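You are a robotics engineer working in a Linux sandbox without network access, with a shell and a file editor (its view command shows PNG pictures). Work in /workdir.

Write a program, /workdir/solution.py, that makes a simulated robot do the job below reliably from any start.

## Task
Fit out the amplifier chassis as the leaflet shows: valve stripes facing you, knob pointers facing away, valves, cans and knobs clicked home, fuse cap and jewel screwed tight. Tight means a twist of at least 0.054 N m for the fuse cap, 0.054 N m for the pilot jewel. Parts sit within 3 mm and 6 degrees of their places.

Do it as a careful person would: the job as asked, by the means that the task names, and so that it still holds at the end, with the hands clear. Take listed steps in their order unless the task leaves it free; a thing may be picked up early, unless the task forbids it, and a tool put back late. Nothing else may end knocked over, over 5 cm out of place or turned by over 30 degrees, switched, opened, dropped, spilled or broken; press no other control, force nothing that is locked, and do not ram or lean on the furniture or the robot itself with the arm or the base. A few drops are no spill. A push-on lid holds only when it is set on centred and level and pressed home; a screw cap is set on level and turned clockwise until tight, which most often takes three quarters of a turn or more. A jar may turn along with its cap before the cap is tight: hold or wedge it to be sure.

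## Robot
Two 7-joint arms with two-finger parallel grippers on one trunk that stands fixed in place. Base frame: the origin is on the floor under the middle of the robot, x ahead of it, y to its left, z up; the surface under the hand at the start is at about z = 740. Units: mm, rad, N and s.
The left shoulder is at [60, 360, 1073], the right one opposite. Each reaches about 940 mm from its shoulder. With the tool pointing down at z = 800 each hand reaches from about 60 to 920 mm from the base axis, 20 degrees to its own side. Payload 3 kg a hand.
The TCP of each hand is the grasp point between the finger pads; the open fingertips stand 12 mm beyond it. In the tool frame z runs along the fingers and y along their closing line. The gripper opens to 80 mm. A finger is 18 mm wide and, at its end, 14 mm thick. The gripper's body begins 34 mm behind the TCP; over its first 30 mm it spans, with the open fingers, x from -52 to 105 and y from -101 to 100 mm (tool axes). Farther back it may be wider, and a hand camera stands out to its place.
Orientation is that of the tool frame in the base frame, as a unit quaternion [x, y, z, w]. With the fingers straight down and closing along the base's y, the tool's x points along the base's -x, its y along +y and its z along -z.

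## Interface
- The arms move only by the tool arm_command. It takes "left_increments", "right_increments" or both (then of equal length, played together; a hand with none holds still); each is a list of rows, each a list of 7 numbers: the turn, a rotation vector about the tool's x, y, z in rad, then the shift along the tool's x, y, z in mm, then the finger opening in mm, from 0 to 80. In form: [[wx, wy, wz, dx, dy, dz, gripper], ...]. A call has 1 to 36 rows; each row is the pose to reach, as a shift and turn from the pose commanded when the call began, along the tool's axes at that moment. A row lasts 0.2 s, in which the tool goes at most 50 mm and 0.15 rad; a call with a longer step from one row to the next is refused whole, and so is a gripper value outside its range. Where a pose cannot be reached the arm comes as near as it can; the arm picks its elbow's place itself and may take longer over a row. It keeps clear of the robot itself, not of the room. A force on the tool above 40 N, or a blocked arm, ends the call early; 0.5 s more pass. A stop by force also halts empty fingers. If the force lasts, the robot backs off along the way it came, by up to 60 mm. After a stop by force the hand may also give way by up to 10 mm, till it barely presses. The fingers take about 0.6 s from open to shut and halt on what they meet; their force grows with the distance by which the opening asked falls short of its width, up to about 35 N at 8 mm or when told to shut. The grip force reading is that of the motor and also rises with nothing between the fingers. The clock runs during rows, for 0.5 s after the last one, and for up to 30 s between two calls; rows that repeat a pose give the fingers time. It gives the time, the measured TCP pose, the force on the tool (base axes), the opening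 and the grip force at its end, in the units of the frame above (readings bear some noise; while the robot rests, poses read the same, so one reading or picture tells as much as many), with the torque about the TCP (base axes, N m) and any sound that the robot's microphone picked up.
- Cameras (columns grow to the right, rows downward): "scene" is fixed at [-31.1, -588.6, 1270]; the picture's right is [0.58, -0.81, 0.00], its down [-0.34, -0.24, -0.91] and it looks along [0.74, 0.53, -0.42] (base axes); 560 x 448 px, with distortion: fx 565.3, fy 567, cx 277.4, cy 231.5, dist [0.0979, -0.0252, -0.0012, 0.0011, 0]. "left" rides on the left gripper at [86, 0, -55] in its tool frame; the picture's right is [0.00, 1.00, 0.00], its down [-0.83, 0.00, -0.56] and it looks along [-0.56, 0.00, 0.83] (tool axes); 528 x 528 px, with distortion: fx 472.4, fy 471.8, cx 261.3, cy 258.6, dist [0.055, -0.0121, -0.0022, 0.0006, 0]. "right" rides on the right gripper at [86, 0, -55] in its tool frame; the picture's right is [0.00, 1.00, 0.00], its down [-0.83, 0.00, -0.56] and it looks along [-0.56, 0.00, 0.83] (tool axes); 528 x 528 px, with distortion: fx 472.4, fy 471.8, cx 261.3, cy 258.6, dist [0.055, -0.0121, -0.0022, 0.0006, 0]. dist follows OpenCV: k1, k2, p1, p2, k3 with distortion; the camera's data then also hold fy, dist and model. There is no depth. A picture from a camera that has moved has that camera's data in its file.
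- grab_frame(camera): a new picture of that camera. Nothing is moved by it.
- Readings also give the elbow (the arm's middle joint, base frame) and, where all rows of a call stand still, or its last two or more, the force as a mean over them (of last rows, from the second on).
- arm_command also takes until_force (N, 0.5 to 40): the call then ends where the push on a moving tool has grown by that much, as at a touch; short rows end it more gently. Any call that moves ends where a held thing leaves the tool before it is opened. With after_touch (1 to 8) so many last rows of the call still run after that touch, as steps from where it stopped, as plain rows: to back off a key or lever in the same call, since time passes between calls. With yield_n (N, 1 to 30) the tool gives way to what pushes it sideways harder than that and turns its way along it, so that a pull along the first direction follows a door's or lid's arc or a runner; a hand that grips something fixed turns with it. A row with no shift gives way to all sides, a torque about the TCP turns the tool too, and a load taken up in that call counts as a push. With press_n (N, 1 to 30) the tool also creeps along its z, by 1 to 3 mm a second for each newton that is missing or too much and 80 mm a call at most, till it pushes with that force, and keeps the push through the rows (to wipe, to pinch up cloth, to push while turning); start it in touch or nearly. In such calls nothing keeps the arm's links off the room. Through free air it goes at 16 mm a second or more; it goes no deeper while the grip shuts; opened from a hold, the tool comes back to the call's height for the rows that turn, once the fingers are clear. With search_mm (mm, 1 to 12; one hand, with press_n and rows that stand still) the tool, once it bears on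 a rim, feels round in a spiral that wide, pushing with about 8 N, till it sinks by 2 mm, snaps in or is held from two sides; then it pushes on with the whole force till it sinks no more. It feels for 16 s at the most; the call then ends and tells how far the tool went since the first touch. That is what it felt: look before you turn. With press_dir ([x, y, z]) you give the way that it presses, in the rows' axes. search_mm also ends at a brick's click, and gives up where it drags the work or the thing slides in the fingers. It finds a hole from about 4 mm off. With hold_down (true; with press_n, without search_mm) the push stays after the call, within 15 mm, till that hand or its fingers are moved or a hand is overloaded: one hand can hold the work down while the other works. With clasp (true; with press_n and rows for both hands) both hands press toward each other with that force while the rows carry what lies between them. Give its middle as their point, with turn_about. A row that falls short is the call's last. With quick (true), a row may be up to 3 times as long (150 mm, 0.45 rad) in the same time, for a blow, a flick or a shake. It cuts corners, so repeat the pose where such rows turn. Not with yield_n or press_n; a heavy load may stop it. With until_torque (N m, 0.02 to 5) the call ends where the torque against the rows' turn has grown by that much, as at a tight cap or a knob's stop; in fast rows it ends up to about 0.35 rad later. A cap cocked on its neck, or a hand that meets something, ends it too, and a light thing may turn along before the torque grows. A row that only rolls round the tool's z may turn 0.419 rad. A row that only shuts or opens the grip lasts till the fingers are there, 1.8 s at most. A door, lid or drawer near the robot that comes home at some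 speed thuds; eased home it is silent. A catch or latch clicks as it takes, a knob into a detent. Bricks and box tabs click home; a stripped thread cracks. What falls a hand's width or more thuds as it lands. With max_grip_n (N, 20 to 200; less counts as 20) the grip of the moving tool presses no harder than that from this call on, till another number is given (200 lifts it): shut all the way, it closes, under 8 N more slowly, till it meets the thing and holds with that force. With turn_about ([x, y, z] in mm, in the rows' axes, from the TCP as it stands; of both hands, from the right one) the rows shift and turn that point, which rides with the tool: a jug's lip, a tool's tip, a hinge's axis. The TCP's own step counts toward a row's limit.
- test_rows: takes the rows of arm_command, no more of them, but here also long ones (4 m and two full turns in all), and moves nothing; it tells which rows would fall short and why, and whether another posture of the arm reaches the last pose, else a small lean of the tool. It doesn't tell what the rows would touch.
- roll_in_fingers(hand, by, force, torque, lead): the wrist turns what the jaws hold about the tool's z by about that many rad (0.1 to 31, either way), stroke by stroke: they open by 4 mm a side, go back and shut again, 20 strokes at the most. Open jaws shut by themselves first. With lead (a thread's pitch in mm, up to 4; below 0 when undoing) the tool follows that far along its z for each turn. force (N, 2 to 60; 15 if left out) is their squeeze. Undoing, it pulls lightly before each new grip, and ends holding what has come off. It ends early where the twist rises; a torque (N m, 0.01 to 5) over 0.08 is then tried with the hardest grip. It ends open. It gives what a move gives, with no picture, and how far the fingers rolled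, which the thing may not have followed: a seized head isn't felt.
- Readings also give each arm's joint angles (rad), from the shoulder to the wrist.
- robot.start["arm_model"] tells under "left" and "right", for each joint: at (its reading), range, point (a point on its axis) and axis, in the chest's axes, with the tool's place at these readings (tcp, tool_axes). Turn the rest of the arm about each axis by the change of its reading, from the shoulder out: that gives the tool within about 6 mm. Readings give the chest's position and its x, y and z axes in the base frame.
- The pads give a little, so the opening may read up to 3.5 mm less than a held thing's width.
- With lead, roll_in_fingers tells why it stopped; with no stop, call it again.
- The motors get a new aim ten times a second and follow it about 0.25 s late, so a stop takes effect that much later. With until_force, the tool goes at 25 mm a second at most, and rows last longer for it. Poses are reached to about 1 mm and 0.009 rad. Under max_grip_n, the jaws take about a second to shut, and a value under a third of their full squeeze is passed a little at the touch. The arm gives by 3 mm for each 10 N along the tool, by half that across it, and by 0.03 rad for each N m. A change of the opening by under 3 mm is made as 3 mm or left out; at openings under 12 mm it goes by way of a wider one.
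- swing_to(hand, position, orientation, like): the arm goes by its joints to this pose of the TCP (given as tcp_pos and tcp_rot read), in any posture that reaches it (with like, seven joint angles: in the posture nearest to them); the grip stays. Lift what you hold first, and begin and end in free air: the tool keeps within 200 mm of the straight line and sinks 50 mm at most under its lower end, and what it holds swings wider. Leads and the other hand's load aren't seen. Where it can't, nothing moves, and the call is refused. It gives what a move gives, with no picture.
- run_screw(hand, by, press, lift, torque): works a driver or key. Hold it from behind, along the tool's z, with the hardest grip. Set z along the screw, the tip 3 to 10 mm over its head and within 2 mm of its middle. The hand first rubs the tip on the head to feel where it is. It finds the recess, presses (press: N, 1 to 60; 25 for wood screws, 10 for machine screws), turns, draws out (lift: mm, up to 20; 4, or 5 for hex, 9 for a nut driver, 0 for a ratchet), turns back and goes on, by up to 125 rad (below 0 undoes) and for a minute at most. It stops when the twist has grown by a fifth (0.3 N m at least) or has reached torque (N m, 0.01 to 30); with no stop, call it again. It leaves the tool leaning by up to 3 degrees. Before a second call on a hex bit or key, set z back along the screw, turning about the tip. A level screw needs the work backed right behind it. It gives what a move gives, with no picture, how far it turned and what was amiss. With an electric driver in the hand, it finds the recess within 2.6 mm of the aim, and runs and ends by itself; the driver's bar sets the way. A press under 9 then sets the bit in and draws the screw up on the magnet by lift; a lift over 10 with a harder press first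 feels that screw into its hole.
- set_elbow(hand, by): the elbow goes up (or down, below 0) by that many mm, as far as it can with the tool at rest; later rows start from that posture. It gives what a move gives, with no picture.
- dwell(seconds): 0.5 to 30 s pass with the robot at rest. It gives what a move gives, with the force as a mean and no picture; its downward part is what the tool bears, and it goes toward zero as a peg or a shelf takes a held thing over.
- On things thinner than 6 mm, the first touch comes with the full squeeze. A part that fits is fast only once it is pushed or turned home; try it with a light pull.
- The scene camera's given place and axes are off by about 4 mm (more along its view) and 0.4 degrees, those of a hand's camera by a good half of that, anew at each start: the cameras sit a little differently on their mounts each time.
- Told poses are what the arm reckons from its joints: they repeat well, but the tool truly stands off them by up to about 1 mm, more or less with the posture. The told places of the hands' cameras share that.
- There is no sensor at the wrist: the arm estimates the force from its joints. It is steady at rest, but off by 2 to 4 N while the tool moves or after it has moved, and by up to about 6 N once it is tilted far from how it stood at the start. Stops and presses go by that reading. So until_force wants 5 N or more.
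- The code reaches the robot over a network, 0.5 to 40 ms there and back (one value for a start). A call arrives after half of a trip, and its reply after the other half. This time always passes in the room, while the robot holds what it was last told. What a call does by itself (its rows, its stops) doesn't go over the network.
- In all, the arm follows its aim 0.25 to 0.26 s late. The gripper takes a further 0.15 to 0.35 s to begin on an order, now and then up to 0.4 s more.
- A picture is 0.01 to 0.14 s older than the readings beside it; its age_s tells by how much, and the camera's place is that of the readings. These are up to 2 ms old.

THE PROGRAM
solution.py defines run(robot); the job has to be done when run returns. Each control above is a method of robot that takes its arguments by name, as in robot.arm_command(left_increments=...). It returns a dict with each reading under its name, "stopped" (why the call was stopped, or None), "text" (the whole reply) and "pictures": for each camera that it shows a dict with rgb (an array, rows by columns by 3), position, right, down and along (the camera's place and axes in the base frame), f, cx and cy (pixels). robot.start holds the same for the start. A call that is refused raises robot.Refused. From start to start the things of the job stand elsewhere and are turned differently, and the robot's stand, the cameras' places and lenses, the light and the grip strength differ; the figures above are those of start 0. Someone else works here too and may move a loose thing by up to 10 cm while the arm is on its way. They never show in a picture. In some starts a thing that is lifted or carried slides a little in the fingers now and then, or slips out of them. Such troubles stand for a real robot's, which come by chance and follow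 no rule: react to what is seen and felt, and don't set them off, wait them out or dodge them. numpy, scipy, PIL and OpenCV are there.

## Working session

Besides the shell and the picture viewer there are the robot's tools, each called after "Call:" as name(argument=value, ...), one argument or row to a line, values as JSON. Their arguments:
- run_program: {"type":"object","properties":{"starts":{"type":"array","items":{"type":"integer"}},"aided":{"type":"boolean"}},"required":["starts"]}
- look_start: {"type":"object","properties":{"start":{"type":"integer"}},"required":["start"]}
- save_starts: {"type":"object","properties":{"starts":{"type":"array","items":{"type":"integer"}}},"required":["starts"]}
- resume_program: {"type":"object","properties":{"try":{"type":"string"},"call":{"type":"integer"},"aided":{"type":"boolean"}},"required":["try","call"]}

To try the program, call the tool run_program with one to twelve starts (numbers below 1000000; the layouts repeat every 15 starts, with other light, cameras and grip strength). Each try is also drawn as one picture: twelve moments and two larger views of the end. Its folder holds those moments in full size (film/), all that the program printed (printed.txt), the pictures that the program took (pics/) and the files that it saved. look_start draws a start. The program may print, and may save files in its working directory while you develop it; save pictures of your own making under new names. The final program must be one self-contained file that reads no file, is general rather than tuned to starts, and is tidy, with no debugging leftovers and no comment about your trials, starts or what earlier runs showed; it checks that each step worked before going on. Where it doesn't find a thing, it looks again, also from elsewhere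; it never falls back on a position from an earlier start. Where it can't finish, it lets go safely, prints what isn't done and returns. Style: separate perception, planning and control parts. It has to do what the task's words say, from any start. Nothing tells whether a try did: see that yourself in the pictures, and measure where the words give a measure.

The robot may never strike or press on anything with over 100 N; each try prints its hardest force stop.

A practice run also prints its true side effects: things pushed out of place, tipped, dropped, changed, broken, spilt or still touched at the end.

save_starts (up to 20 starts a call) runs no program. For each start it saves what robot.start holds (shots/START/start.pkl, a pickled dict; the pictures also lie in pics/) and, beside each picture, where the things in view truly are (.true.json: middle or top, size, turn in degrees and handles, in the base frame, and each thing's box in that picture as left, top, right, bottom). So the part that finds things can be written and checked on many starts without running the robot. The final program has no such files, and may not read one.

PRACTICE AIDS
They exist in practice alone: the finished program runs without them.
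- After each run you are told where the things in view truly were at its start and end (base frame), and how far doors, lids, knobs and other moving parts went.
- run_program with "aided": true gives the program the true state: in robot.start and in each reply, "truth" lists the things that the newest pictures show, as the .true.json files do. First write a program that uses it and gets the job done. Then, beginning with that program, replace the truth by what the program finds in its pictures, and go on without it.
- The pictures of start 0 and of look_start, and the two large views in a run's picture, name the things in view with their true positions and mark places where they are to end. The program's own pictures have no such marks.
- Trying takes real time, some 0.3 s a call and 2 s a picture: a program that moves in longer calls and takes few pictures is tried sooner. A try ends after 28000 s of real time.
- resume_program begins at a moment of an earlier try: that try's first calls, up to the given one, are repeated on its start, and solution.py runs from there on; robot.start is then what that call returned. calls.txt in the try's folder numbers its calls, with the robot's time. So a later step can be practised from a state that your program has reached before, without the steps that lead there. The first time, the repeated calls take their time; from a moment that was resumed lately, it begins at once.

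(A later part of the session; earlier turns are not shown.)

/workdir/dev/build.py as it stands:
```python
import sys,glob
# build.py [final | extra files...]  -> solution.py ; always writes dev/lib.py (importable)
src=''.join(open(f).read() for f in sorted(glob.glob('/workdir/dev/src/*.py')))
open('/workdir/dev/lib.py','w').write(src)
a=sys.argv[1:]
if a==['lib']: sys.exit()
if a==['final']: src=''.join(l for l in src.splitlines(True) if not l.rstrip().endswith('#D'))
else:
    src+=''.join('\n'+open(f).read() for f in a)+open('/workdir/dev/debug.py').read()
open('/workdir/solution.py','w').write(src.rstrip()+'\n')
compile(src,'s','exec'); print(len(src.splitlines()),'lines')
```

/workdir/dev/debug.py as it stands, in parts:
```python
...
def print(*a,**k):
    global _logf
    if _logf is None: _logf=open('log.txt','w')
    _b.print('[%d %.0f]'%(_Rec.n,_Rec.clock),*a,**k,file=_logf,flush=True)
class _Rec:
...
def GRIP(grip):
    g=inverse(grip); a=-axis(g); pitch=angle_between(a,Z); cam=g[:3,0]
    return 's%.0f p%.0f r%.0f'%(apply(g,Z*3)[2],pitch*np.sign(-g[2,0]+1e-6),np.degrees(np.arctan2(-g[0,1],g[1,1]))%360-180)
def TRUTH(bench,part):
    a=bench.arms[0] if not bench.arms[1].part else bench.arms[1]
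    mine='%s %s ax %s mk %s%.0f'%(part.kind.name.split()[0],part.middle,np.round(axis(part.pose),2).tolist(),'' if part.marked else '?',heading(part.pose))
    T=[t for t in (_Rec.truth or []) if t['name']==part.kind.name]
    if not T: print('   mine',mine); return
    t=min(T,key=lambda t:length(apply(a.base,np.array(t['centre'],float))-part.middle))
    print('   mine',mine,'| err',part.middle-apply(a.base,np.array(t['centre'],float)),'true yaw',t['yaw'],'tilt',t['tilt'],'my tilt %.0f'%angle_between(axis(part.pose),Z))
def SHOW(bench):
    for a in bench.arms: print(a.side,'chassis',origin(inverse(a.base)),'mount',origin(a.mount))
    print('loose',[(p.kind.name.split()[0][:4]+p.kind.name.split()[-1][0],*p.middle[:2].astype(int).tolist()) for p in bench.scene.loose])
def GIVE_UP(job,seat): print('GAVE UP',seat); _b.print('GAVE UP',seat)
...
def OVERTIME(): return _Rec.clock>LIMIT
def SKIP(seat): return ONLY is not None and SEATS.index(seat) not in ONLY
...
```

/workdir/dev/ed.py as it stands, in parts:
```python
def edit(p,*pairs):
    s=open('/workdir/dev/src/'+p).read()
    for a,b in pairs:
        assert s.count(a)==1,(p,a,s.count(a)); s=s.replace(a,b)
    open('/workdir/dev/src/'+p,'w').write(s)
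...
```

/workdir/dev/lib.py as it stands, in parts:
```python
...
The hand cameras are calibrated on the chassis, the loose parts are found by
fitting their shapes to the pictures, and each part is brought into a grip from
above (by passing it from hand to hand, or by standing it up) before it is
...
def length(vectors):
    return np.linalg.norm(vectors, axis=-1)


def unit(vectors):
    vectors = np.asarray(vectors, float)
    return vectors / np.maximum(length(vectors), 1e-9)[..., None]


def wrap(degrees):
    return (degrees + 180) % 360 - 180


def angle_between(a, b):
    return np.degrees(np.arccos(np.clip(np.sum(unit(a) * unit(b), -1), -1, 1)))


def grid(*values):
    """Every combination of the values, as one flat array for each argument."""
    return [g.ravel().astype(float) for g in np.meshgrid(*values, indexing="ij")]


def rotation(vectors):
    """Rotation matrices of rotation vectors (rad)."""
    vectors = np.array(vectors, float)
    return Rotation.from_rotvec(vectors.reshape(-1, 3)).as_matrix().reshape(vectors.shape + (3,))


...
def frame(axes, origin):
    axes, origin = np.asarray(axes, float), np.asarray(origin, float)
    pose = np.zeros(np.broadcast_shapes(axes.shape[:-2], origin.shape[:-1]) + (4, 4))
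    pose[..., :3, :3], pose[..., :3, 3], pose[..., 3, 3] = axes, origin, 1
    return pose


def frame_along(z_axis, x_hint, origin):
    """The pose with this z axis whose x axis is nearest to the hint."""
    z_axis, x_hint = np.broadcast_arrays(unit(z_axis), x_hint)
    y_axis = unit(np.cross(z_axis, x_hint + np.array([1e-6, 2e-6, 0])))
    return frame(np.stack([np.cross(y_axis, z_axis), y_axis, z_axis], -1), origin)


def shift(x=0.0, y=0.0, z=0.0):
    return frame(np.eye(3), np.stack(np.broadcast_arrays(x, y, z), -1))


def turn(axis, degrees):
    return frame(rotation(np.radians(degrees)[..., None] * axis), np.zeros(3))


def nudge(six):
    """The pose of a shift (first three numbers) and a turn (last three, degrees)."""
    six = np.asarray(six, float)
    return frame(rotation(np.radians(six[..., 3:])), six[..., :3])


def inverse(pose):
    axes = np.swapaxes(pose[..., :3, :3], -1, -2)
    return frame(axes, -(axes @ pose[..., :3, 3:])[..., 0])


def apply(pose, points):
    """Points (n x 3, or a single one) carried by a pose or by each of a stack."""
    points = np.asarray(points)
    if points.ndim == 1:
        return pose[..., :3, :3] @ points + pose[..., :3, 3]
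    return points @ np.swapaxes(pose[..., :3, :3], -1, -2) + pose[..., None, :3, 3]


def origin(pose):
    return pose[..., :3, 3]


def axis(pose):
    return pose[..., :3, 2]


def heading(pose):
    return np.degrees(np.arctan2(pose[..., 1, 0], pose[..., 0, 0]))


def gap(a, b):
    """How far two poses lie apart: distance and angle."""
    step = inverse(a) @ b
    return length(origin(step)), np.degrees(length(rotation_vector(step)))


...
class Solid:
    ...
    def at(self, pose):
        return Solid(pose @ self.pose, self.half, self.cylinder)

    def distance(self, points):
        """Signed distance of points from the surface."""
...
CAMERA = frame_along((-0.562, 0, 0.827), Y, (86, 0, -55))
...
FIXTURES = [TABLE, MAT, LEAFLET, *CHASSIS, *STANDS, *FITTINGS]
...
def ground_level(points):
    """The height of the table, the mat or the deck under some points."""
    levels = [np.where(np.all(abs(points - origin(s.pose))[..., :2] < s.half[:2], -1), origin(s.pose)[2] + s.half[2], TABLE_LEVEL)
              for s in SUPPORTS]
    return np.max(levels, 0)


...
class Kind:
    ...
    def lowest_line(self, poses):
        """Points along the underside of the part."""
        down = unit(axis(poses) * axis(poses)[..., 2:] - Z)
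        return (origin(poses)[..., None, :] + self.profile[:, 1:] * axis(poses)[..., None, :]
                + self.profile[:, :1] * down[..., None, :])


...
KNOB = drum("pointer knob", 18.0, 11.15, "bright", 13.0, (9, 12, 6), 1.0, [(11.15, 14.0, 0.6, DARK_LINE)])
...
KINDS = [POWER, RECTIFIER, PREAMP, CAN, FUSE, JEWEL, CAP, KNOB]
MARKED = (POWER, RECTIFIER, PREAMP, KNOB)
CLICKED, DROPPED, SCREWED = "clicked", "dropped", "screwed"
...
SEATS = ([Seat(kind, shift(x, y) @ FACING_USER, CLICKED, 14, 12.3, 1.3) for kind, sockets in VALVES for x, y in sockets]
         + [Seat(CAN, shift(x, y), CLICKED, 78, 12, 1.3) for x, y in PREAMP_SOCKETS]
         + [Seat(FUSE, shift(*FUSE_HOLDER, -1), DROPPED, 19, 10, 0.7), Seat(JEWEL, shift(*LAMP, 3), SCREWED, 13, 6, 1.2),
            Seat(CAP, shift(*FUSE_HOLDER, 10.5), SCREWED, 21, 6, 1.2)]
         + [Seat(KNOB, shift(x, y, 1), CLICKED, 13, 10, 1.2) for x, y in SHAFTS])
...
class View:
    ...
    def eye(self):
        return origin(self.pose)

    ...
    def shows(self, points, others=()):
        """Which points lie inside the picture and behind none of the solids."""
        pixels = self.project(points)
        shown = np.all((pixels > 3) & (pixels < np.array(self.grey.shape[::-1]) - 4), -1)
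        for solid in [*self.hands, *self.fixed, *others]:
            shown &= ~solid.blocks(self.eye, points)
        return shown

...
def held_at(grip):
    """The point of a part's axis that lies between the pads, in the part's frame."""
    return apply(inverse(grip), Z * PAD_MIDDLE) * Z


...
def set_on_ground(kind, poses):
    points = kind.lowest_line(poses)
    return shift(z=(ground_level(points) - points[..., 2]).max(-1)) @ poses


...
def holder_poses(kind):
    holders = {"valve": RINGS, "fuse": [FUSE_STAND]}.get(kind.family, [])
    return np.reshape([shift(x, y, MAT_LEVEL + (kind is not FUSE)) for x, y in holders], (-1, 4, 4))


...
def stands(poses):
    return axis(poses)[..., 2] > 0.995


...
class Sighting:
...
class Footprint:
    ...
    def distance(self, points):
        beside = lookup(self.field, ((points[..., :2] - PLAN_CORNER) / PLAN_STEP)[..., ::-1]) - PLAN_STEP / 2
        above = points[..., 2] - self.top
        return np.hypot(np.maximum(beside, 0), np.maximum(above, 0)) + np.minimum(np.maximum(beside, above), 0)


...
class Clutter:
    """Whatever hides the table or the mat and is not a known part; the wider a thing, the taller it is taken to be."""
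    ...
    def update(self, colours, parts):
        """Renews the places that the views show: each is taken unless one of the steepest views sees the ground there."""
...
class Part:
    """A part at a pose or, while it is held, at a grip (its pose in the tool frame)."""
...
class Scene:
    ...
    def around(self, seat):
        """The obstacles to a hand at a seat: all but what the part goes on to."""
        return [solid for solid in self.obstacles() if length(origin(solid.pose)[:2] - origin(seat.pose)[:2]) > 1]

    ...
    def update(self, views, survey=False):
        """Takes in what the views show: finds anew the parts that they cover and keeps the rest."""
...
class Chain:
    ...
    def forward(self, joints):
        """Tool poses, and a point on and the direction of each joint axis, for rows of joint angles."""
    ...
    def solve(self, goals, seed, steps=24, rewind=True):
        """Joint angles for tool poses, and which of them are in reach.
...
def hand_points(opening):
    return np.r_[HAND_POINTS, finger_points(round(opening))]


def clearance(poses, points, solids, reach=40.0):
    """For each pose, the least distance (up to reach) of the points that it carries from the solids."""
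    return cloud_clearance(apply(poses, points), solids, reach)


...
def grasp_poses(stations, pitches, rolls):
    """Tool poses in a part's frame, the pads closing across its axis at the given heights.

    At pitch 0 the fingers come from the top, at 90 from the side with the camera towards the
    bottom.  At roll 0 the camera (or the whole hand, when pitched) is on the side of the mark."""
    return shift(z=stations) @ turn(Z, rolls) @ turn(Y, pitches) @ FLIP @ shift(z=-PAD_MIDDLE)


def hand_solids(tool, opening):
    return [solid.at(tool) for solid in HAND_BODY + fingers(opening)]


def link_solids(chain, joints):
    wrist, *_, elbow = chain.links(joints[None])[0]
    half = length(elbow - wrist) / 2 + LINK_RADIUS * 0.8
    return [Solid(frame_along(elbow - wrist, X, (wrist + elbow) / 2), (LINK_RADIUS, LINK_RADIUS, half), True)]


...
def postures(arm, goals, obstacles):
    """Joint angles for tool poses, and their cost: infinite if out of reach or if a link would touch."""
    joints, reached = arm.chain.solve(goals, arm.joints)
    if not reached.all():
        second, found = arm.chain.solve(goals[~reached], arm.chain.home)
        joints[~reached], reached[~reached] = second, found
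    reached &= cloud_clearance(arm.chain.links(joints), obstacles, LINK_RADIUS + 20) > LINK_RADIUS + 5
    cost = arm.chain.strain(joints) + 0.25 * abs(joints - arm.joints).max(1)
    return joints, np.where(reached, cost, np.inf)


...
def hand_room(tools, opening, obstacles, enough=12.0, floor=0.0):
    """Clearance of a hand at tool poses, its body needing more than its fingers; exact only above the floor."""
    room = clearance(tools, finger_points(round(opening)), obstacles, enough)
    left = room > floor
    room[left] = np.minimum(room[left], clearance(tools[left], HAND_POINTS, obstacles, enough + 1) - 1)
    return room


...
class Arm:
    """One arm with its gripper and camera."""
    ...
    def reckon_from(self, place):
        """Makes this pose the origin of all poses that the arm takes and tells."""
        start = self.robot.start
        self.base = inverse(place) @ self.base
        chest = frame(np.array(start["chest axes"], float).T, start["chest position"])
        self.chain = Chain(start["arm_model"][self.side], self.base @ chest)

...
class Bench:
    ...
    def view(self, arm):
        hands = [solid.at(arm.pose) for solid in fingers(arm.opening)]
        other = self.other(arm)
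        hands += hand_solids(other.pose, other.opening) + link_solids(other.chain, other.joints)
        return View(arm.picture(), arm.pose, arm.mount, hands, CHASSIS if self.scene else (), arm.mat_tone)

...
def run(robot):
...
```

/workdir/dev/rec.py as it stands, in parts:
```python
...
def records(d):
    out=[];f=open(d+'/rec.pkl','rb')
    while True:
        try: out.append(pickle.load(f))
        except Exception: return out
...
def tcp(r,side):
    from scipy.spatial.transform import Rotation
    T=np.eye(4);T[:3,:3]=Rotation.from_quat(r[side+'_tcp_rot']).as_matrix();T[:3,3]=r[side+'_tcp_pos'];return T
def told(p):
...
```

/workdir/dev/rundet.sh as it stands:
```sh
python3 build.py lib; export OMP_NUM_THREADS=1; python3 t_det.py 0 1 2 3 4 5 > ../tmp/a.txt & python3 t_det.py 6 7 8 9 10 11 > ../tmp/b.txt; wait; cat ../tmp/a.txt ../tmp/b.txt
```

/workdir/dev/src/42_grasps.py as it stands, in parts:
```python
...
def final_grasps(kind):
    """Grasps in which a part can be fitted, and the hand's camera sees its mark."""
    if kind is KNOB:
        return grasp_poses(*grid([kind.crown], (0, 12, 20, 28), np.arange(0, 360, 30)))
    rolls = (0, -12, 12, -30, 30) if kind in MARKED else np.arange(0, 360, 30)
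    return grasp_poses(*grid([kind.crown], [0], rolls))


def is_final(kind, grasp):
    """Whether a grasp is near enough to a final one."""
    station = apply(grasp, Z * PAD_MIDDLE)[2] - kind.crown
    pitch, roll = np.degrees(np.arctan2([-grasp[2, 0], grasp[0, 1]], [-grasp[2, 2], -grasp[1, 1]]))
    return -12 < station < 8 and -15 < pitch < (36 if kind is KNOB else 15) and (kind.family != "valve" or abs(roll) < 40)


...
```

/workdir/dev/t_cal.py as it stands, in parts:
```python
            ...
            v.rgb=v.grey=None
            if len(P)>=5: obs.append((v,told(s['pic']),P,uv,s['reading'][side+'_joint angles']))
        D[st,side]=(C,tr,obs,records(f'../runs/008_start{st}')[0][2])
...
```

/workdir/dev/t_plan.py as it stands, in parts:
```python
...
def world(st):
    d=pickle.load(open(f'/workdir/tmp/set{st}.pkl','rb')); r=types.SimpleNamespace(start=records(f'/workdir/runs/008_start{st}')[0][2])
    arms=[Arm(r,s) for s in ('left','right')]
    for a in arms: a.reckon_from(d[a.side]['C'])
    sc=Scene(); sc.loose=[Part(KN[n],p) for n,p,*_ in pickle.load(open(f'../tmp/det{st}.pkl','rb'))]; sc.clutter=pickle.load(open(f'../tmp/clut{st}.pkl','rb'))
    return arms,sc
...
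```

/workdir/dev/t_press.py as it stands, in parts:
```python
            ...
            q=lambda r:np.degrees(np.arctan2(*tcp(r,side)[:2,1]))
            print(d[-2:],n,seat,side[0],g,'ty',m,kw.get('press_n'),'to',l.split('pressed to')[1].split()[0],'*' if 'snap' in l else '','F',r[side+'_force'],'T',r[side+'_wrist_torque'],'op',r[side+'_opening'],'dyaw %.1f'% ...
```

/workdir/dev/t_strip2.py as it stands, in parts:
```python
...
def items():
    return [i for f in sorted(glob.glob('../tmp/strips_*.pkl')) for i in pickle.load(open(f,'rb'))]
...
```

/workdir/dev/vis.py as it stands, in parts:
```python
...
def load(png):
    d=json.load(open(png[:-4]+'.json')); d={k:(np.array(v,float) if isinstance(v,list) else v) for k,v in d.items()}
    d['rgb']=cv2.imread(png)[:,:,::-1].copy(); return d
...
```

```bash
cd /workdir/dev; (bash rundet.sh > ../tmp/det.txt 2>&1 &) ; cat > mock.py <<'EOF'
"""Kinematic mock: python3 mock.py LAYOUT SEED [slip probability] ; log in tmp/mock_L_S.txt"""
import sys,types,time,pickle,traceback,builtins
import numpy as np
import lib; from lib import *; from rec import records
KN={k.name:k for k in KINDS}
st,seed=int(sys.argv[1]),int(sys.argv[2]); SLIP=float(sys.argv[3]) if len(sys.argv)>3 else 0.0
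rng=np.random.default_rng(seed); logf=open(f'/workdir/tmp/mock_{st}_{seed}.txt','w')
np.set_printoptions(precision=1,suppress=True,linewidth=200)
class Refused(Exception): pass
class Thing:
    def __init__(s,kind,pose): s.kind,s.pose,s.by,s.seat,s.turned=kind,pose,{},None,0.0
    middle=property(lambda s:apply(s.pose,s.kind.middle))
    def solids(s): return [b.at(s.pose) for b in s.kind.body]
class Robot:
    Refused=Refused
    def __init__(s):
        s.start=records(f'/workdir/runs/008_start{st}')[0][2]; s.C=pickle.load(open(f'/workdir/tmp/set{st}.pkl','rb'))['left']['C']
        s.things=[Thing(KN[n],p@turn(Z,rng.uniform(0,360))) for n,p,*_ in pickle.load(open(f'/workdir/tmp/det{st}.pkl','rb'))]
        s.clutter=pickle.load(open(f'/workdir/tmp/clut{st}.pkl','rb')); s.clock=0; s.n=0; s.pics=0; s.events=[]; s.arm={}; s.cpu=time.process_time(); s.cputot=0
        for side in ('left','right'):
            a=Arm(s,side); a.reckon_from(s.C); s.arm[side]=types.SimpleNamespace(chain=a.chain,pose=a.pose,joints=a.joints,opening=80.0,side=side,twist=0.0,force=0.0)
    def tick(s): c=time.process_time()-s.cpu; s.clock+=min(c,30); s.cputot+=c
    def note(s,*a): s.events.append(a[0]); log('   !!',*a)
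    def held(s,a): return next((t for t in s.things if a.side in t.by),None)
    def reply(s,stopped=None,text=''):
        r=dict(stopped=stopped,text=text,clock=s.clock,pictures={}); s.n+=1
        for side,a in s.arm.items():
            T=s.C@a.pose; r.update({side+'_tcp_pos':origin(T),side+'_tcp_rot':Rotation.from_matrix(T[:3,:3]).as_quat(),side+'_joint angles':a.joints,side+'_opening':a.opening,side+'_force':[0,0,a.force],side+'_wrist_torque':[0,0,a.twist]})
        s.cpu=time.process_time(); return r
    def grab_frame(s,camera):
        s.tick(); s.pics+=1; p=dict(s.start['pictures'][camera]); p['rgb']=np.full((528,528,3),100,np.uint8); r=s.reply(); r['pictures']={camera:p}; return r
    def seat_at(s,t):
        for seat in SEATS:
            if seat.kind is t.kind and length((origin(t.pose)-origin(seat.pose))[:2])<6 and axis(t.pose)[2]>0.98 and origin(t.pose)[2]-origin(seat.pose)[2]<seat.entry+2: return seat
    def sink(s,t):
        "how far the held thing is below where it would touch"
        seat=s.seat_at(t)
        if seat:
            h=origin(t.pose)[2]-origin(seat.pose)[2]
            if t.seat: return -h
            ok=length((origin(t.pose)-origin(seat.pose))[:2])<seat.play*1.3
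            return ({CLICKED:7,DROPPED:0,SCREWED:3-min(t.turned,720)/240}[seat.fastening] if ok else seat.entry)-h
        P=t.kind.lowest_line(t.pose); return (ground_level(P)-P[:,2]).max()
    def place(s,a,pose):
        t=s.held(a)
        if t is not None and len(t.by)==1:
            new=pose@t.by[a.side]
            if s.seat_at(t): t.turned+=-wrap(heading(new)-heading(t.pose))
            t.pose=new
        a.pose=pose
    def bump(s,a):
        o=s.arm['left' if a.side=='right' else 'right']; t=s.held(a)
        solids=FIXTURES+s.clutter.footprints+[b for u in s.things if u is not t for b in u.solids()]+hand_solids(o.pose,o.opening)+link_solids(o.chain,o.joints)
        c=clearance(a.pose[None],hand_points(a.opening),solids,1)[0]
        if t is not None and not s.seat_at(t) and len(t.by)==1 and origin(t.pose)[2]>30 and origin(a.pose)[2]>60:
            c=min(c,clearance(t.pose[None],t.kind.points,solids[:-14],1)[0])
        return c
    def jaws(s,a,o):
        t=s.held(a)
        if t is not None:
            if o>t.kind.width:
                del t.by[a.side]; a.opening=o; a.twist=0
                if not t.by: s.rest(t)
            return
        if o<a.opening-1:
            for t in s.things:
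                g=inverse(a.pose)@t.pose; sp=apply(g,np.linspace(0,1,60)[:,None]*Z*t.kind.length)
                d=np.hypot(np.maximum(abs(sp[:,0])-9,0),np.maximum(abs(sp[:,2]-3)-9,0)); i=d.argmin()
                if d[i]<1 and abs(sp[i,1])<a.opening/2 and o<t.kind.width:
                    station=held_at(g); off=abs(apply(g,station)[1])
                    if off>4: s.note('offcentre grasp',t.kind.name,off)
                    if not t.by and not s.seat_at(t):
                        g=frame_along(axis(g)*[1,0,1],g[:3,0],apply(g,station)*[1,0,1])@shift(*-station)
                        ab=shift(z=3); g=ab@turn(Y,rng.normal(0,1.5))@inverse(ab)@g
                    t.by[a.side]=g; a.opening=t.kind.width-1; return
        a.opening=o
    def rest(s,t):
        seat=s.seat_at(t)
        if seat:
            if seat.fastening==DROPPED or (seat.fastening==SCREWED and t.turned>=720): t.seat=seat
            if t.seat: t.pose=seat.pose@turn(Z,heading(inverse(seat.pose)@t.pose))
            return
        if s.sink(t)<-6: s.note('drop',t.kind.name,s.sink(t))
        ring=[h for h in holder_poses(t.kind) if length(origin(h)-origin(t.pose))<8]
        if axis(t.pose)[2]>0.95 and (ring or t.kind.family in('small','can')):
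            t.pose=frame_along(Z,t.pose[:3,0],origin(ring[0]) if ring else origin(t.pose))
            if ring: return
        else:
            ax=unit(axis(t.pose)*[1,1,0]+1e-3*X); t.pose=frame_along(ax,t.pose[:3,0],t.middle)@shift(*-t.kind.middle)
        t.pose=set_on_ground(t.kind,t.pose)
    def arm_command(s,until_force=None,press_n=None,press_dir=None,search_mm=None,max_grip_n=None,**kw):
        s.tick(); (k,rows),=kw.items(); a=s.arm[k.split('_')[0]]; rows=np.array(rows,float)
        assert 1<=len(rows)<=36 and np.isfinite(rows).all()
        poses=a.pose@frame(rotation(rows[:,:3]),rows[:,3:6]); d,ang=gap(np.r_[[a.pose],poses[:-1]],poses)
        if d.max()>50 or np.radians(ang.max())>0.15 or rows[:,6].max()>80: s.note('refused',d.max(),ang.max()); raise Refused('step')
        s.clock+=0.5+(np.maximum(d/25,0.2).sum() if until_force else 0.2*len(rows)); text=''; stopped=None; a.force=0
        if abs(rows[0,6]-a.opening)>2 and d.max()<0.1: s.clock+=0.7
        s.jaws(a,rows[0,6]); t=s.held(a)
        if t is not None and d.sum()>50 and len(t.by)==1 and not s.seat_at(t) and rng.random()<SLIP:
            if rng.random()<0.3:
                del t.by[a.side]; t.pose=t.pose@turn(X,rng.normal(0,40)); s.note('SLIP OUT',t.kind.name,t.middle); s.rest(t); a.opening=0; return s.reply('left the hand')
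            ab=shift(z=3); t.by[a.side]=shift(rng.normal(0,2),0,rng.uniform(0,5))@ab@turn(Y,rng.normal(0,6))@inverse(ab)@t.by[a.side]; s.note('slide',t.kind.name)
        dragged=None
        if t is None and a.opening<1: dragged=min(s.things,key=lambda u:min(b.distance(apply(a.pose,Z*12)[None])[0] for b in u.solids()))
        if dragged is not None and min(b.distance(apply(a.pose,Z*12)[None])[0] for b in dragged.solids())>30: dragged=None
        worst=9
        for pose in poses:
            j,ok=a.chain.solve(pose[None],a.joints,16,False)
            if not ok[0]:
                got=a.chain.forward(j)[0][0]
                if gap(got,pose)[0]>12 or gap(got,pose)[1]>6: s.note('out of reach',a.side,np.round(gap(got,pose)),np.round(j[0],2).tolist()); break
            before=a.pose; a.joints=j[0]; s.place(a,pose)
            if dragged is not None:
                if press_n:
                    ab=frame_along(Z,axis(dragged.pose),dragged.middle)[:3,:3]; m=(origin(pose)-origin(before))@ab*[0.9,0.5,0]
                    dragged.pose=set_on_ground(dragged.kind,shift(*ab@m)@dragged.pose)
                elif until_force and min(b.distance(apply(a.pose,Z*12)[None])[0] for b in dragged.solids())<0.5: stopped='touch'; break
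                continue
            if t is not None and len(t.by)==1 and origin(pose)[2]<origin(before)[2]-0.01 and s.sink(t)>0 and not press_n and not t.turned>1:
                if not until_force and s.sink(t)>2: s.note('ram',t.kind.name,s.sink(t))
                if until_force: s.place(a,shift(z=s.sink(t))@a.pose); stopped='touch'; break
            worst=min(worst,s.bump(a))
        if worst<-1.5: s.note('collision',a.side,'%.1f'%worst,origin(a.pose))
        if t is not None and s.seat_at(t):
            seat=s.seat_at(t)
            if press_n and press_n>20 and seat.fastening==CLICKED and not t.seat and abs(wrap(heading(t.pose)-heading(seat.pose)))<(5 if t.kind.family=='valve' else 999):
                s.place(a,shift(z=origin(seat.pose)[2]-origin(t.pose)[2])@a.pose); t.seat=seat; text='heard: snap'
            if seat.fastening==SCREWED: a.twist=0.2*(t.turned>725)
        elif t is not None: t.seat=None; t.turned=0
        return s.reply(stopped,text)
R=Robot()
def log(*a,**k): builtins.print('[%d %.0f]'%(R.n,R.clock),*a,file=logf,flush=True)
def nearest(kind,pose): return min((t for t in R.things if t.kind is kind),key=lambda t:length(t.middle-apply(pose,kind.middle)))
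def seen(t,like,mm=0.25,deg=0.3):
    c=shift(*t.kind.middle); p=t.pose@c@nudge(np.r_[rng.normal(0,mm,3),rng.normal(0,deg,3)*(not stands(t.pose))])@inverse(c)
    return frame_along(axis(p),like[:3,0],origin(p))
def m_fit(kind,tool,grip,view,reach=6.0):
    t=nearest(kind,tool@grip)
    if length(t.middle-apply(tool@grip,kind.middle))>reach+8: return grip,0.05
    return inverse(tool)@seen(t,tool@grip),0.5
def m_track(kind,pose,view,others=()):
    t=nearest(kind,pose)
    return (seen(t,pose),0.5) if length(t.middle-apply(pose,kind.middle))<6 else (pose,0.05)
def marker(real,kinds):
    def f(pose,view):
        _,_,ex=real(pose,view); t=min((t for t in R.things if t.kind in kinds),key=lambda t:length(origin(t.pose)-origin(pose)))
        az=heading(inverse(pose)@t.pose)
        return (az+rng.normal(0,0.5),0.8,ex) if ex[int(round(az))%360] else (None,0.0,ex)
    return f
def m_find(colours,counts,expected,thorough):
    out=[]
    for t in R.things:
        if not t.by and not t.seat and any(c.view.shows((t.middle+Z*t.kind.width/3)[None])[0] for c in colours) or thorough and not t.by and not t.seat:
            out.append(Sighting(t.kind,seen(t,turn(Z,77)@turn(Y,13)),1,1,1))
    return out
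class MColours:
    def __init__(s,v): s.view=v
    def explain(s,x): pass
def m_clutter(self,c,p): self.footprints=R.clutter.footprints
def GRIP(grip):
    g=inverse(grip); a=-axis(g); pitch=angle_between(a,Z)
    return 's%.0f p%.0f r%.0f'%(apply(g,Z*3)[2],pitch*np.sign(-g[2,0]+1e-6),np.degrees(np.arctan2(-g[0,1],g[1,1]))%360-180)
Clutter.update=m_clutter
vars(lib).update(print=log,fit_in_hand=m_fit,track=m_track,find_stripe=marker(find_stripe,MARKED[:3]),find_pointer=marker(find_pointer,[KNOB]),find_parts=m_find,Colours=MColours,
  colour_score=lambda k,p,c:(np.array([0.3]),0),find_chassis=lambda v,a:R.C,calibrate=lambda v,c:(CAMERA,np.eye(4)),measure_mat_tone=lambda v:np.zeros(3),
  GRIP=GRIP,TRUTH=lambda *a:0,SHOW=lambda *a:0,GIVE_UP=lambda j,s:R.note('GAVE UP',s),OVERTIME=lambda:R.clock>3500,SKIP=lambda s:False)
try: run(R)
except Exception: log(traceback.format_exc()); print(traceback.format_exc()[-900:])
from collections import Counter
good=sum(t.seat is not None and (t.kind not in MARKED or abs(wrap(heading(t.pose)-heading(t.seat.pose)))<5) for t in R.things)
print(st,seed,'seated %d/%d'%(good,len(R.things)),'sim %.0f cpu %.0f calls %d pics %d'%(R.clock,R.cputot,R.n,R.pics),dict(Counter(R.events)),flush=True)
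EOF
sleep 200; cat ../tmp/det.txt | cut -c1-250
```

```text
0 0.9 9.5 screening can [ 121. -395.  -36.] t78 e[ 2.1  1.  -0.1] a20 c0.60 e0.42
   pointer knob [ -35. -271.  -44.] t0 e[ 2.5 -0.   2.5] a89 c0.76 e0.23
   rivals rectifi[-13 268]0.38/0.25 power v[166 323]0.36/0.22
1 0.8 9.1 pointer knob [  76. -351.  -45.] t0 e[-3.7 -1.8  0.5] a9 c0.67 e0.21
   pointer knob [-143. -343.  -45.] t0 e[-3.1 -1.   2.8] a82 c0.72 e0.22
   pointer knob [-165. -394.  -57.] t0 e[-4.7 -0.2  2.8] a89 c0.65 e0.19
   pointer knob [ 203. -348.  -45.] t0 e[-3.1 -2.   0.5] a2 c0.59 e0.21
   screening can [  90. -257.  -34.] t90 e[-2.4 -2.2  1.2] a6 c0.78 e0.37
   rivals power v[147 280]0.42/0.31 rectifi[134 395]0.33/0.29
2 0.7 8.5 rivals rectifi[-168  365]0.36/0.22 rectifi[-156  378]0.35/0.21
3 0.7 8.1 pointer knob [ 117. -365.  -44.] t0 e[-0.8 -1.3  2.2] a88 c0.71 e0.23
   pointer knob [ -29. -286.  -44.] t0 e[-1.7 -0.6  2.2] a89 c0.75 e0.20
   EXTRA pilot jewel [ -42. -227.  -43.] c0.59 e0.34
   rivals power v[147 304]0.41/0.26 pilot j[-19  73]0.35/0.26
4 0.7 9.6 pointer knob [ -31. -348.  -44.] t0 e[0.7 0.3 2.5] a88 c0.75 e0.19
   rivals pilot j[  0 158]0.41/0.29 power v[161 328]0.38/0.23
5 0.8 9.0 preamp valve [-77. 377. -38.] t90 e[ 0.3 -0.9 -0.9] a8 c0.66 e0.46
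   pointer knob [-141. -394.  -56.] t0 e[ 0.2 -1.3  2.3] a90 c0.63 e0.27
   pointer knob [ 175. -353.  -44.] t0 e[ 1.5 -0.7  2.2] a88 c0.71 e0.25
   pointer knob [-189. -317.  -56.] t0 e[-0.4 -2.   2.3] a87 c0.63 e0.25
   rivals rectifi[-163  178]0.31/0.24 rectifi[-168  176]0.33/0.21
6 0.9 10.2 power valve [115. 254.   2.] t0 e[ 0.2 -0.3 -1.5] a1 c0.23 e0.34
   screening can [ -59. -409.  -40.] t97 e[ 0.4 -2.9 -4.8] a5 c0.62 e0.30
   pointer knob [-133. -349.  -44.] t0 e[ 1.8 -1.2  1.8] a86 c0.73 e0.26
   pointer knob [-185.  -27.  -51.] t42 e[ 4.  -2.9 -2.9] a48 c0.52 e0.26
   pilot jewel [  89. -420.  -55.] t90 e[ 2.7 -1.9 -0.6] a152 c0.64 e0.25
   rivals pilot j[-26  69]0.33/0.26 power v[-24 452]0.39/0.21
7 0.9 9.6 pointer knob [  19. -333.  -43.] t0 e[-0.3  1.2  1.6] a88 c0.76 e0.19
   pointer knob [ 132. -394.  -50.] t39 e[-0.3  3.1 -3.5] a88 c0.51 e0.23
   pointer knob [  74. -301.  -43.] t0 e[0.9 1.5 1.5] a89 c0.76 e0.21
   rivals screeni[ 171 -280]0.56/0.21 power v[ 68 282]0.39/0.29
8 0.6 8.6 screening can [   0. -387.  -34.] t90 e[-0.1 -1.4  4.8] a4 c0.69 e0.34
   pointer knob [-138. -361.  -45.] t0 e[-0.1  0.3  2.9] a88 c0.71 e0.22
   rivals power v[-36 325]0.37/0.22 power v[-22 328]0.34/0.21
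9 0.6 8.1 pointer knob [-184. -317.  -51.] t40 e[-2.9 -0.3 -3.2] a53 c0.61 e0.33
   rivals power v[-103  192]0.41/0.25 power v[-140  170]0.34/0.24
10 0.7 9.0 pointer knob [-162.   -4.  -43.] t0 e[ 0.7 -1.1  1.2] a88 c0.71 e0.19
   pointer knob [-138.   48.  -43.] t0 e[ 0.  -1.6  1.2] a88 c0.71 e0.24
   rivals rectifi[-175  484]0.45/0.31 rectifi[-176  481]0.47/0.21
11 0.7 9.3 power valve [-171.    3.  -38.] t89 e[0.3 0.3 0.5] a12 c0.60 e0.41
   pointer knob [ 149. -395.  -55.] t86 e[-0.1 -0.   1. ] a10 c0.76 e0.37
   pointer knob [-167.  -62.  -45.] t0 e[ 1.6 -2.1  3.1] a87 c0.65 e0.32
   pointer knob [-149. -219.  -45.] t0 e[-1.4  1.2  3. ] a89 c0.74 e0.21
   rivals power v[148 226]0.40/0.36 power v[151 227]0.39/0.27
```

```bash
cd /workdir/dev; export OMP_NUM_THREADS=1; (timeout 500 python3 mock.py 0 0 &  timeout 500 python3 mock.py 1 0; wait) 2>&1 | cut -c1-400
```

```text
(no output)
```

```bash
cd /workdir/dev; cut -c1-200 ../tmp/mock_0_0.txt | head -90; tail -5 ../tmp/mock_0_0.txt;  tail -5 ../tmp/mock_1_0.txt | cut -c1-200
```

```text
[48 71] ===== power valve at (62, 84)
[53 108] PICK ('right', 's59 p90 r171', np.float64(46.8), 'cost 3.2 effort 1.1')
[56 120] track agree 0.50 colour 0.30 moved [ 0.  -0.1  0.5]
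[58 123] descent short 0.0
[59 124] take right power valve opening 31.799999999999997
[61 126] grip right agree 0.50 moved [-0.   0.5 -0.4] 2.3 deg s59 p92 r170
[61 126] visits ['s87 p0 r0', 's87 p0 r-12', 's87 p0 r12']
[65 133] grip right agree 0.50 moved [ 0.1 -0.9  0.2] 0.4 deg s59 p93 r171
[66 133] guest s87 p0 r0 agree 0.50 moved [-0.2  0.1 -0.2]
[66 133] visits ['s87 p0 r12', 's87 p0 r30', 's87 p0 r0']
[69 135] grip right agree 0.50 moved [-0.2 -0.  -0.2] 0.5 deg s59 p92 r-159
[70 135] guest s87 p0 r12 agree 0.50 moved [-0.3  0.6 -0.7]
[73 140] take left power valve opening 31.799999999999997
[78 147] grip left agree 0.50 moved [-0.4 -0.3 -0.1] 0.8 deg s87 p1 r12
[80 152] grip left agree 0.50 moved [-0.1  0.3  0.4] 0.2 deg s87 p1 r12
[83 156] touch at 6.7 nudge (0, 0) [0. 0. 0.]
[84 159]    pressing [0. 0. 0.] [0.0, 0.0, 0.0]
[85 160] pressed 0 to -0.3 ['heard: snap'] [0. 0. 0.]
[88 163] SEATED power valve at (62, 84) agree 0.50 off [-0.1  0.3  0.1] tilt 0.0 yaw 0.3
[88 163] ===== power valve at (62, 28)
[92 187] PICK ('left', 's87 p0 r180', np.float64(46.8), 'cost 12.0 effort 9.0')
[95 195] track agree 0.50 colour 0.30 moved [ 1.  -0.7 -0.2]
[97 198] descent short 0.0
[98 200] take left power valve opening 31.799999999999997
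[100 201] grip left agree 0.50 moved [-0.9 -0.   0.1] 0.8 deg s87 p-1 r180
[102 232] grip left agree 0.50 moved [-0.1  0.4  0.2] 0.0 deg s87 p-1 r-180
[111 267] PICK ('left', 's87 p0 r165', np.float64(46.8), 'cost 12.0 effort 9.0')
[114 276] track agree 0.50 colour 0.30 moved [-0.1 -0.   0.4]
[116 279] descent short 0.0
[117 280] take left power valve opening 31.799999999999997
[119 282] grip left agree 0.50 moved [-1.1 -0.1  0.5] 1.2 deg s88 p-1 r165
[121 313] grip left agree 0.50 moved [ 0.4 -0.2 -0.7] 0.0 deg s87 p-1 r165
[130 348] PICK ('left', 's87 p0 r165', np.float64(46.8), 'cost 12.0 effort 9.0')
[133 356] track agree 0.50 colour 0.30 moved [0.1 0.1 0.9]
[135 359] descent short 0.0
[136 360] take left power valve opening 31.799999999999997
[138 362] grip left agree 0.50 moved [ 1.1 -0.1  0.1] 1.5 deg s87 p2 r165
[140 393] grip left agree 0.50 moved [ 0.1  0.1 -0.5] 0.0 deg s87 p2 r165
[149 427] PICK ('left', 's87 p0 r165', np.float64(46.8), 'cost 12.0 effort 9.0')
[152 435] track agree 0.50 colour 0.30 moved [ 0.3 -0.2 -0.4]
[154 437] descent short 0.0
[155 439] take left power valve opening 31.799999999999997
[157 440] grip left agree 0.50 moved [0.2 0.4 0.1] 1.5 deg s87 p1 r165
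[159 471] grip left agree 0.50 moved [ 0.5 -0.6 -0.3] 0.0 deg s87 p1 r165
[168 505] PICK ('left', 's87 p0 r165', np.float64(46.8), 'cost 12.0 effort 9.0')
[171 513] track agree 0.50 colour 0.30 moved [-0.1 -0.2  0.1]
[173 516] descent short 0.0
[174 518] take left power valve opening 31.799999999999997
[176 519] grip left agree 0.50 moved [-0.8  0.2 -0. ] 2.0 deg s87 p-2 r165
[178 550] grip left agree 0.50 moved [-0.5 -0.9  0.1] 0.0 deg s87 p-2 r165
[187 585] PICK ('left', 's87 p0 r165', np.float64(46.8), 'cost 12.0 effort 9.0')
[190 593] track agree 0.50 colour 0.30 moved [-0.8 -0.4  0.3]
[192 595] descent short 0.0
[193 597] take left power valve opening 31.799999999999997
[195 599] grip left agree 0.50 moved [0.3 0.2 0.3] 0.0 deg s87 p-0 r165
[197 629] grip left agree 0.50 moved [-0.2 -0.2 -0.2] 0.0 deg s87 p-0 r165
[190 593] track agree 0.50 colour 0.30 moved [-0.8 -0.4  0.3]
[192 595] descent short 0.0
[193 597] take left power valve opening 31.799999999999997
[195 599] grip left agree 0.50 moved [0.3 0.2 0.3] 0.0 deg s87 p-0 r165
[197 629] grip left agree 0.50 moved [-0.2 -0.2 -0.2] 0.0 deg s87 p-0 r165
[277 792] track agree 0.50 colour 0.30 moved [-0.1 -0.3 -0.1]
[279 794] descent short 0.0
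[280 796] take right power valve opening 31.799999999999997
[282 798] grip right agree 0.50 moved [ 0.5 -0.2 -1.8] 3.7 deg s31 p-101 r0
[284 828] grip right agree 0.50 moved [0.1 0.2 0.2] 0.7 deg s31 p-101 r0
```

```bash
cd /workdir/dev; cat > t_room.py <<'EOF'
from t_plan import *
arms,sc=world(0)
for seat in SEATS[:9]:
    ob=sc.around(seat); out=[]
    rolls=np.arange(-90,91,15.)
    for s in (0,4):
      for o in (8,4):
        g=grasp_poses(*grid([seat.kind.crown+s],[0],rolls))
        out.append(np.round(hand_room(seat.pose@g,seat.kind.width+o,ob,12,-9)).astype(int).tolist())
    print(seat); [print('   ',o) for o in out]
    sc.fitted[seat]=Part(seat.kind,seat.pose)
EOF
python3 t_room.py; grep -n "=====\|PICK\|SEATED\|touch\|pressed" ../runs/011_start0/log.txt | cut -c1-170 | head -50; ls ../runs; git -C /workdir status 2>&1 | head -2
```

```text
power valve at (62, 84)
    [12, 12, 12, 12, 12, 12, 12, 12, 12, 12, 12, 12, 12]
    [12, 12, 12, 12, 12, 12, 12, 12, 12, 12, 12, 12, 12]
    [12, 12, 12, 12, 12, 12, 12, 12, 12, 12, 12, 12, 12]
    [12, 12, 12, 12, 12, 12, 12, 12, 12, 12, 12, 12, 12]
power valve at (62, 28)
    [12, 12, 12, 12, 2, -3, -1, -3, 2, 12, 12, 12, 12]
    [12, 12, 12, 12, 3, -1, 0, -1, 3, 12, 12, 12, 12]
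    [12, 12, 12, 12, 3, 1, 1, 1, 3, 12, 12, 12, 12]
    [12, 12, 12, 12, 3, 1, 1, 1, 3, 12, 12, 12, 12]
power valve at (62, -28)
    [12, 12, 12, 12, 2, -3, -1, -3, 2, 12, 12, 12, 12]
    [12, 12, 12, 12, 3, -1, 0, -1, 3, 12, 12, 12, 12]
    [12, 12, 12, 12, 3, 1, 1, 1, 3, 12, 12, 12, 12]
    [12, 12, 12, 12, 3, 1, 1, 1, 3, 12, 12, 12, 12]
power valve at (62, -84)
    [12, 12, 12, 12, 2, -3, -1, -3, 2, 12, 12, 12, 12]
    [12, 12, 12, 12, 3, -1, 0, -1, 3, 12, 12, 12, 12]
    [12, 12, 12, 12, 3, 1, 1, 1, 3, 12, 12, 12, 12]
    [12, 12, 12, 12, 3, 1, 1, 1, 3, 12, 12, 12, 12]
rectifier valve at (-10, -56)
    [1, 1, 1, 1, 1, 12, 12, 12, 12, 1, 1, 1, 1]
    [1, 1, 1, 1, 1, 12, 12, 12, 12, 1, 1, 1, 1]
    [5, 5, 5, 5, 5, 12, 12, 12, 12, 5, 5, 5, 5]
    [5, 5, 5, 5, 5, 12, 12, 12, 12, 5, 5, 5, 5]
preamp valve at (-10, 140)
    [7, 5, 7, 10, 12, 12, 12, 12, -1, -1, -1, -1, 7]
    [9, 7, 8, 12, 12, 12, 12, 12, -1, -1, -1, -1, 9]
    [7, 5, 7, 10, 12, 12, 12, 12, 2, -3, -3, 3, 7]
    [9, 7, 8, 12, 12, 12, 12, 12, 2, -3, -3, 3, 9]
preamp valve at (-10, 60)
    [-1, -1, -1, -1, 10, 9, 6, 8, -1, -1, -1, -1, -1]
    [-1, -1, -1, -1, 10, 9, 6, 8, -1, -1, -1, -1, -1]
    [-3, -3, -3, 1, 12, 12, 9, 10, -2, -2, -3, -3, -3]
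    [-3, -3, -3, 1, 12, 12, 9, 10, -2, -2, -3, -3, -3]
screening can at (-10, 140)
    [2, 1, 3, 7, 8, 12, 12, 12, 2, -1, -1, 1, 2]
    [4, 3, 5, 8, 8, 12, 12, 12, 2, -1, -1, 3, 4]
    [5, 5, 5, 9, 12, 12, 12, 12, 3, 2, 2, 4, 5]
    [6, 6, 7, 10, 12, 12, 12, 12, 3, 2, 2, 4, 6]
screening can at (-10, 60)
    [-2, -2, -2, 1, 11, 7, 8, 7, -1, -2, -2, -2, -2]
    [-2, -2, -2, 1, 11, 9, 10, 9, -1, -2, -2, -2, -2]
    [2, 2, 2, 3, 12, 10, 11, 10, 2, 2, 2, 2, 2]
    [2, 2, 2, 3, 12, 11, 12, 11, 2, 2, 2, 2, 2]
4:[48 81] ===== power valve at (62, 84)
6:[52 124] PICK ('left', 's45 p90 r180', np.float64(47.0), 'cost 2.6 effort 1.1')
31:[90 190] touch at 5.8 nudge 0 0 0 [ 1.3 -0.9 -0.4]
33:[92 194] pressed to -0.7 now -0.7 ['heard: snap'] [ 0.4 -1.5 14.5]
34:[95 197] SEATED power valve at (62, 84) agree 0.50 off [-0.  -0.1  0.7] tilt 1.2 yaw -0.3
36:[95 197] ===== power valve at (62, 28)
38:[100 235] PICK ('left', 's18 p90 r-180', np.float64(42.0), 'cost 3.4 effort 1.1')
58:[133 289] touch at 10.1 nudge 0 0 0 [-0.6 -2.  -0.5]
94:[182 396] touch at 9.6 nudge 0 0 0 [ 1.3 -2.4  1.2]
95:[184 399] pressed to 5.7 now 5.7 [] [ 0.5 -1.  12.9]
96:[186 402] pressed to 5.4 now 5.4 [] [-0.9 -0.  16.3]
101:[194 411] touch at 10.0 nudge 0 0 0 [-0.4 -0.4  0.5]
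102:[196 414] pressed to 9.3 now 9.3 [] [-2.4 -2.1 13.8]
103:[198 417] pressed to 5.7 now 5.7 [] [-1.4 -0.9 17.1]
108:[206 425] touch at 10.0 nudge 0 0 0 [0.5 0.6 0.4]
112:[213 431] touch at 9.9 nudge 1.3 0 0 [-1.  -0.2  0.8]
113:[215 434] pressed to 5.6 now 5.6 [] [ 0.  -1.5 13.3]
114:[217 437] pressed to 5.6 now 5.6 [] [-2.4 -2.4 18.2]
159:[284 600] ===== power valve at (62, -28)
161:[288 627] PICK ('left', 's87 p0 r30', np.float64(47.0), 'cost 1.6 effort 0.0')
170:[303 668] touch at 10.5 nudge 0 0 0 [0.1 0.9 1.3]
174:[310 674] touch at 9.9 nudge 1.3 0 0 [-0.3 -0.4  0.5]
175:[312 677] pressed to 5.9 now 5.9 [] [ 1.1  1.5 13.1]
176:[314 680] pressed to 4.0 now 4.0 [] [ 0.6  1.9 16.9]
181:[322 687] touch at 12.0 nudge 0 0 0 [ 3.5 -0.   0.3]
185:[329 693] touch at 13.5 nudge 1.3 0 0 [ 0.2 -1.1 -0.5]
189:[336 699] touch at 9.9 nudge -1.3 0 0 [ 1.1 -0.3  2.4]
190:[338 702] pressed to 5.9 now 5.9 [] [-0.5  2.3 15. ]
191:[340 705] pressed to 4.4 now 4.3 [] [ 1.5  1.8 15.1]
196:[348 712] touch at 10.4 nudge 0 0 0 [ 2.3 -1.3 -0.1]
200:[355 718] touch at 13.2 nudge 1.3 0 0 [ 1.   0.3 -1.6]
204:[362 724] touch at 10.3 nudge -1.3 0 0 [ 1.3 -2.3  1.6]
208:[369 730] touch at 15.4 nudge 0 1.2 3 [ 2.3 -0.1  1.3]
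212:[377 737] touch at 12.8 nudge 0 -1.2 -3 [ 0.8 -0.1  1.3]
216:[384 743] touch at 13.6 nudge 2.6 0 -3 [-0.5 -0.7 -1.4]
220:[391 749] touch at 11.6 nudge -2.6 0 3 [ 2.3  0.9 -0.6]
225:[399 756] touch at 10.4 nudge 0 0 0 [ 1.2  1.6 -0.2]
229:[406 762] touch at 9.8 nudge 1.3 0 0 [ 0.4  0.8 -0.5]
230:[408 764] pressed to 6.0 now 6.0 [] [ 0.5  1.9 12.5]
231:[410 768] pressed to 5.5 now 5.3 [] [-1.   2.9 17.6]
236:[418 775] touch at 10.7 nudge 0 0 0 [-0.1  0.4  1.3]
240:[425 781] touch at 10.1 nudge 1.3 0 0 [1.7 1.1 1. ]
244:[432 787] touch at 10.2 nudge -1.3 0 0 [1.1 0.6 1.4]
248:[439 792] touch at 15.1 nudge 0 1.2 3 [ 0.1  1.7 -0.4]
252:[446 798] touch at 9.9 nudge 0 -1.2 -3 [ 1.9 -1.8  2.1]
253:[448 801] pressed to 5.5 now 5.5 [] [ 2.8 -1.2 12.5]
255:[450 804] pressed to -1.3 now -1.3 ['heard: snap'] [ 3.7 -2.3 12.8]
256:[453 808] SEATED power valve at (62, -28) agree 0.50 off [-0.5  0.3  0.8] tilt 1.0 yaw -1.3
258:[453 808] ===== power valve at (62, -84)
260:[458 838] PICK ('right', 's59 p90 r170', np.float64(47.0), 'cost 3.2 effort 1.1')
002_start0
003_start0
003_start1
004_start0
004_start15
005_start0
005_start15
005_start30
005_start45
005_start60
005_start75
006_start12
006_start27
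006_start42
006_start57
006_start72
006_start87
007_start0
007_start12
007_start30
007_start57
007_start60
007_start87
008_start0
008_start1
008_start10
008_start11
008_start2
008_start3
008_start4
008_start5
008_start6
008_start7
008_start8
008_start9
009_start0
009_start8
010_start11
010_start3
010_start6
010_start7
010_start9
011_start0
011_start5
011_start9
bash: line 198: git: command not found
```

```bash
cd /workdir/dev; cat ed.py; python3 - <<'EOF'
from ed import *
edit('src/42_grasps.py',("(0, -12, 12, -30, 30)","(0, -12, 12, -25, 25, -38, 38)"),("abs(roll) < 40","abs(roll) < 50"))
EOF
python3 build.py lib; export OMP_NUM_THREADS=1; (timeout 560 python3 mock.py 0 0 &  timeout 560 python3 mock.py 1 0; wait) 2>&1 | cut -c1-400; cat > mlog.sh <<'EOF'
grep -v "grip \|track\|descent\|take \|pressing\|guest\|visits\|touch\|pressed\|stroke" /workdir/tmp/mock_$1.txt | cut -c1-170 | sed 's/np.float64//g'
EOF
bash mlog.sh 0_0
```

```text
def edit(p,*pairs):
    s=open('/workdir/dev/src/'+p).read()
    for a,b in pairs:
        assert s.count(a)==1,(p,a,s.count(a)); s=s.replace(a,b)
    open('/workdir/dev/src/'+p,'w').write(s)
def between(p,a,b,new):
    s=open('/workdir/dev/src/'+p).read(); i=s.index(a); j=s.index(b,i) if b else len(s); open('/workdir/dev/src/'+p,'w').write(s[:i]+new+s[j:])
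[48 71] ===== power valve at (62, 84)
[53 115] PICK ('right', 's59 p90 r171', (46.8), 'cost 3.2 effort 1.1')
[88 171] SEATED power valve at (62, 84) agree 0.50 off [-0.1  0.3  0.1] tilt 0.0 yaw 0.3
[88 171] ===== power valve at (62, 28)
[92 196] PICK ('left', 's87 p0 r180', (46.8), 'cost 12.0 effort 9.0')
[111 280] PICK ('left', 's87 p0 r165', (46.8), 'cost 12.0 effort 9.0')
[130 363] PICK ('left', 's87 p0 r165', (46.8), 'cost 12.0 effort 9.0')
[149 449] PICK ('left', 's87 p0 r165', (46.8), 'cost 12.0 effort 9.0')
[168 536] PICK ('left', 's87 p0 r165', (46.8), 'cost 12.0 effort 9.0')
[187 618] PICK ('left', 's87 p0 r165', (46.8), 'cost 12.0 effort 9.0')Traceback (most recent call last):
  File "<stdin>", line 2, in <module>
  File "/workdir/dev/ed.py", line 2, in edit
    s=open('/workdir/dev/src/'+p).read()
      ~~~~^^^^^^^^^^^^^^^^^^^^^^^
FileNotFoundError: [Errno 2] No such file or directory: '/workdir/dev/src/src/42_grasps.py'
```

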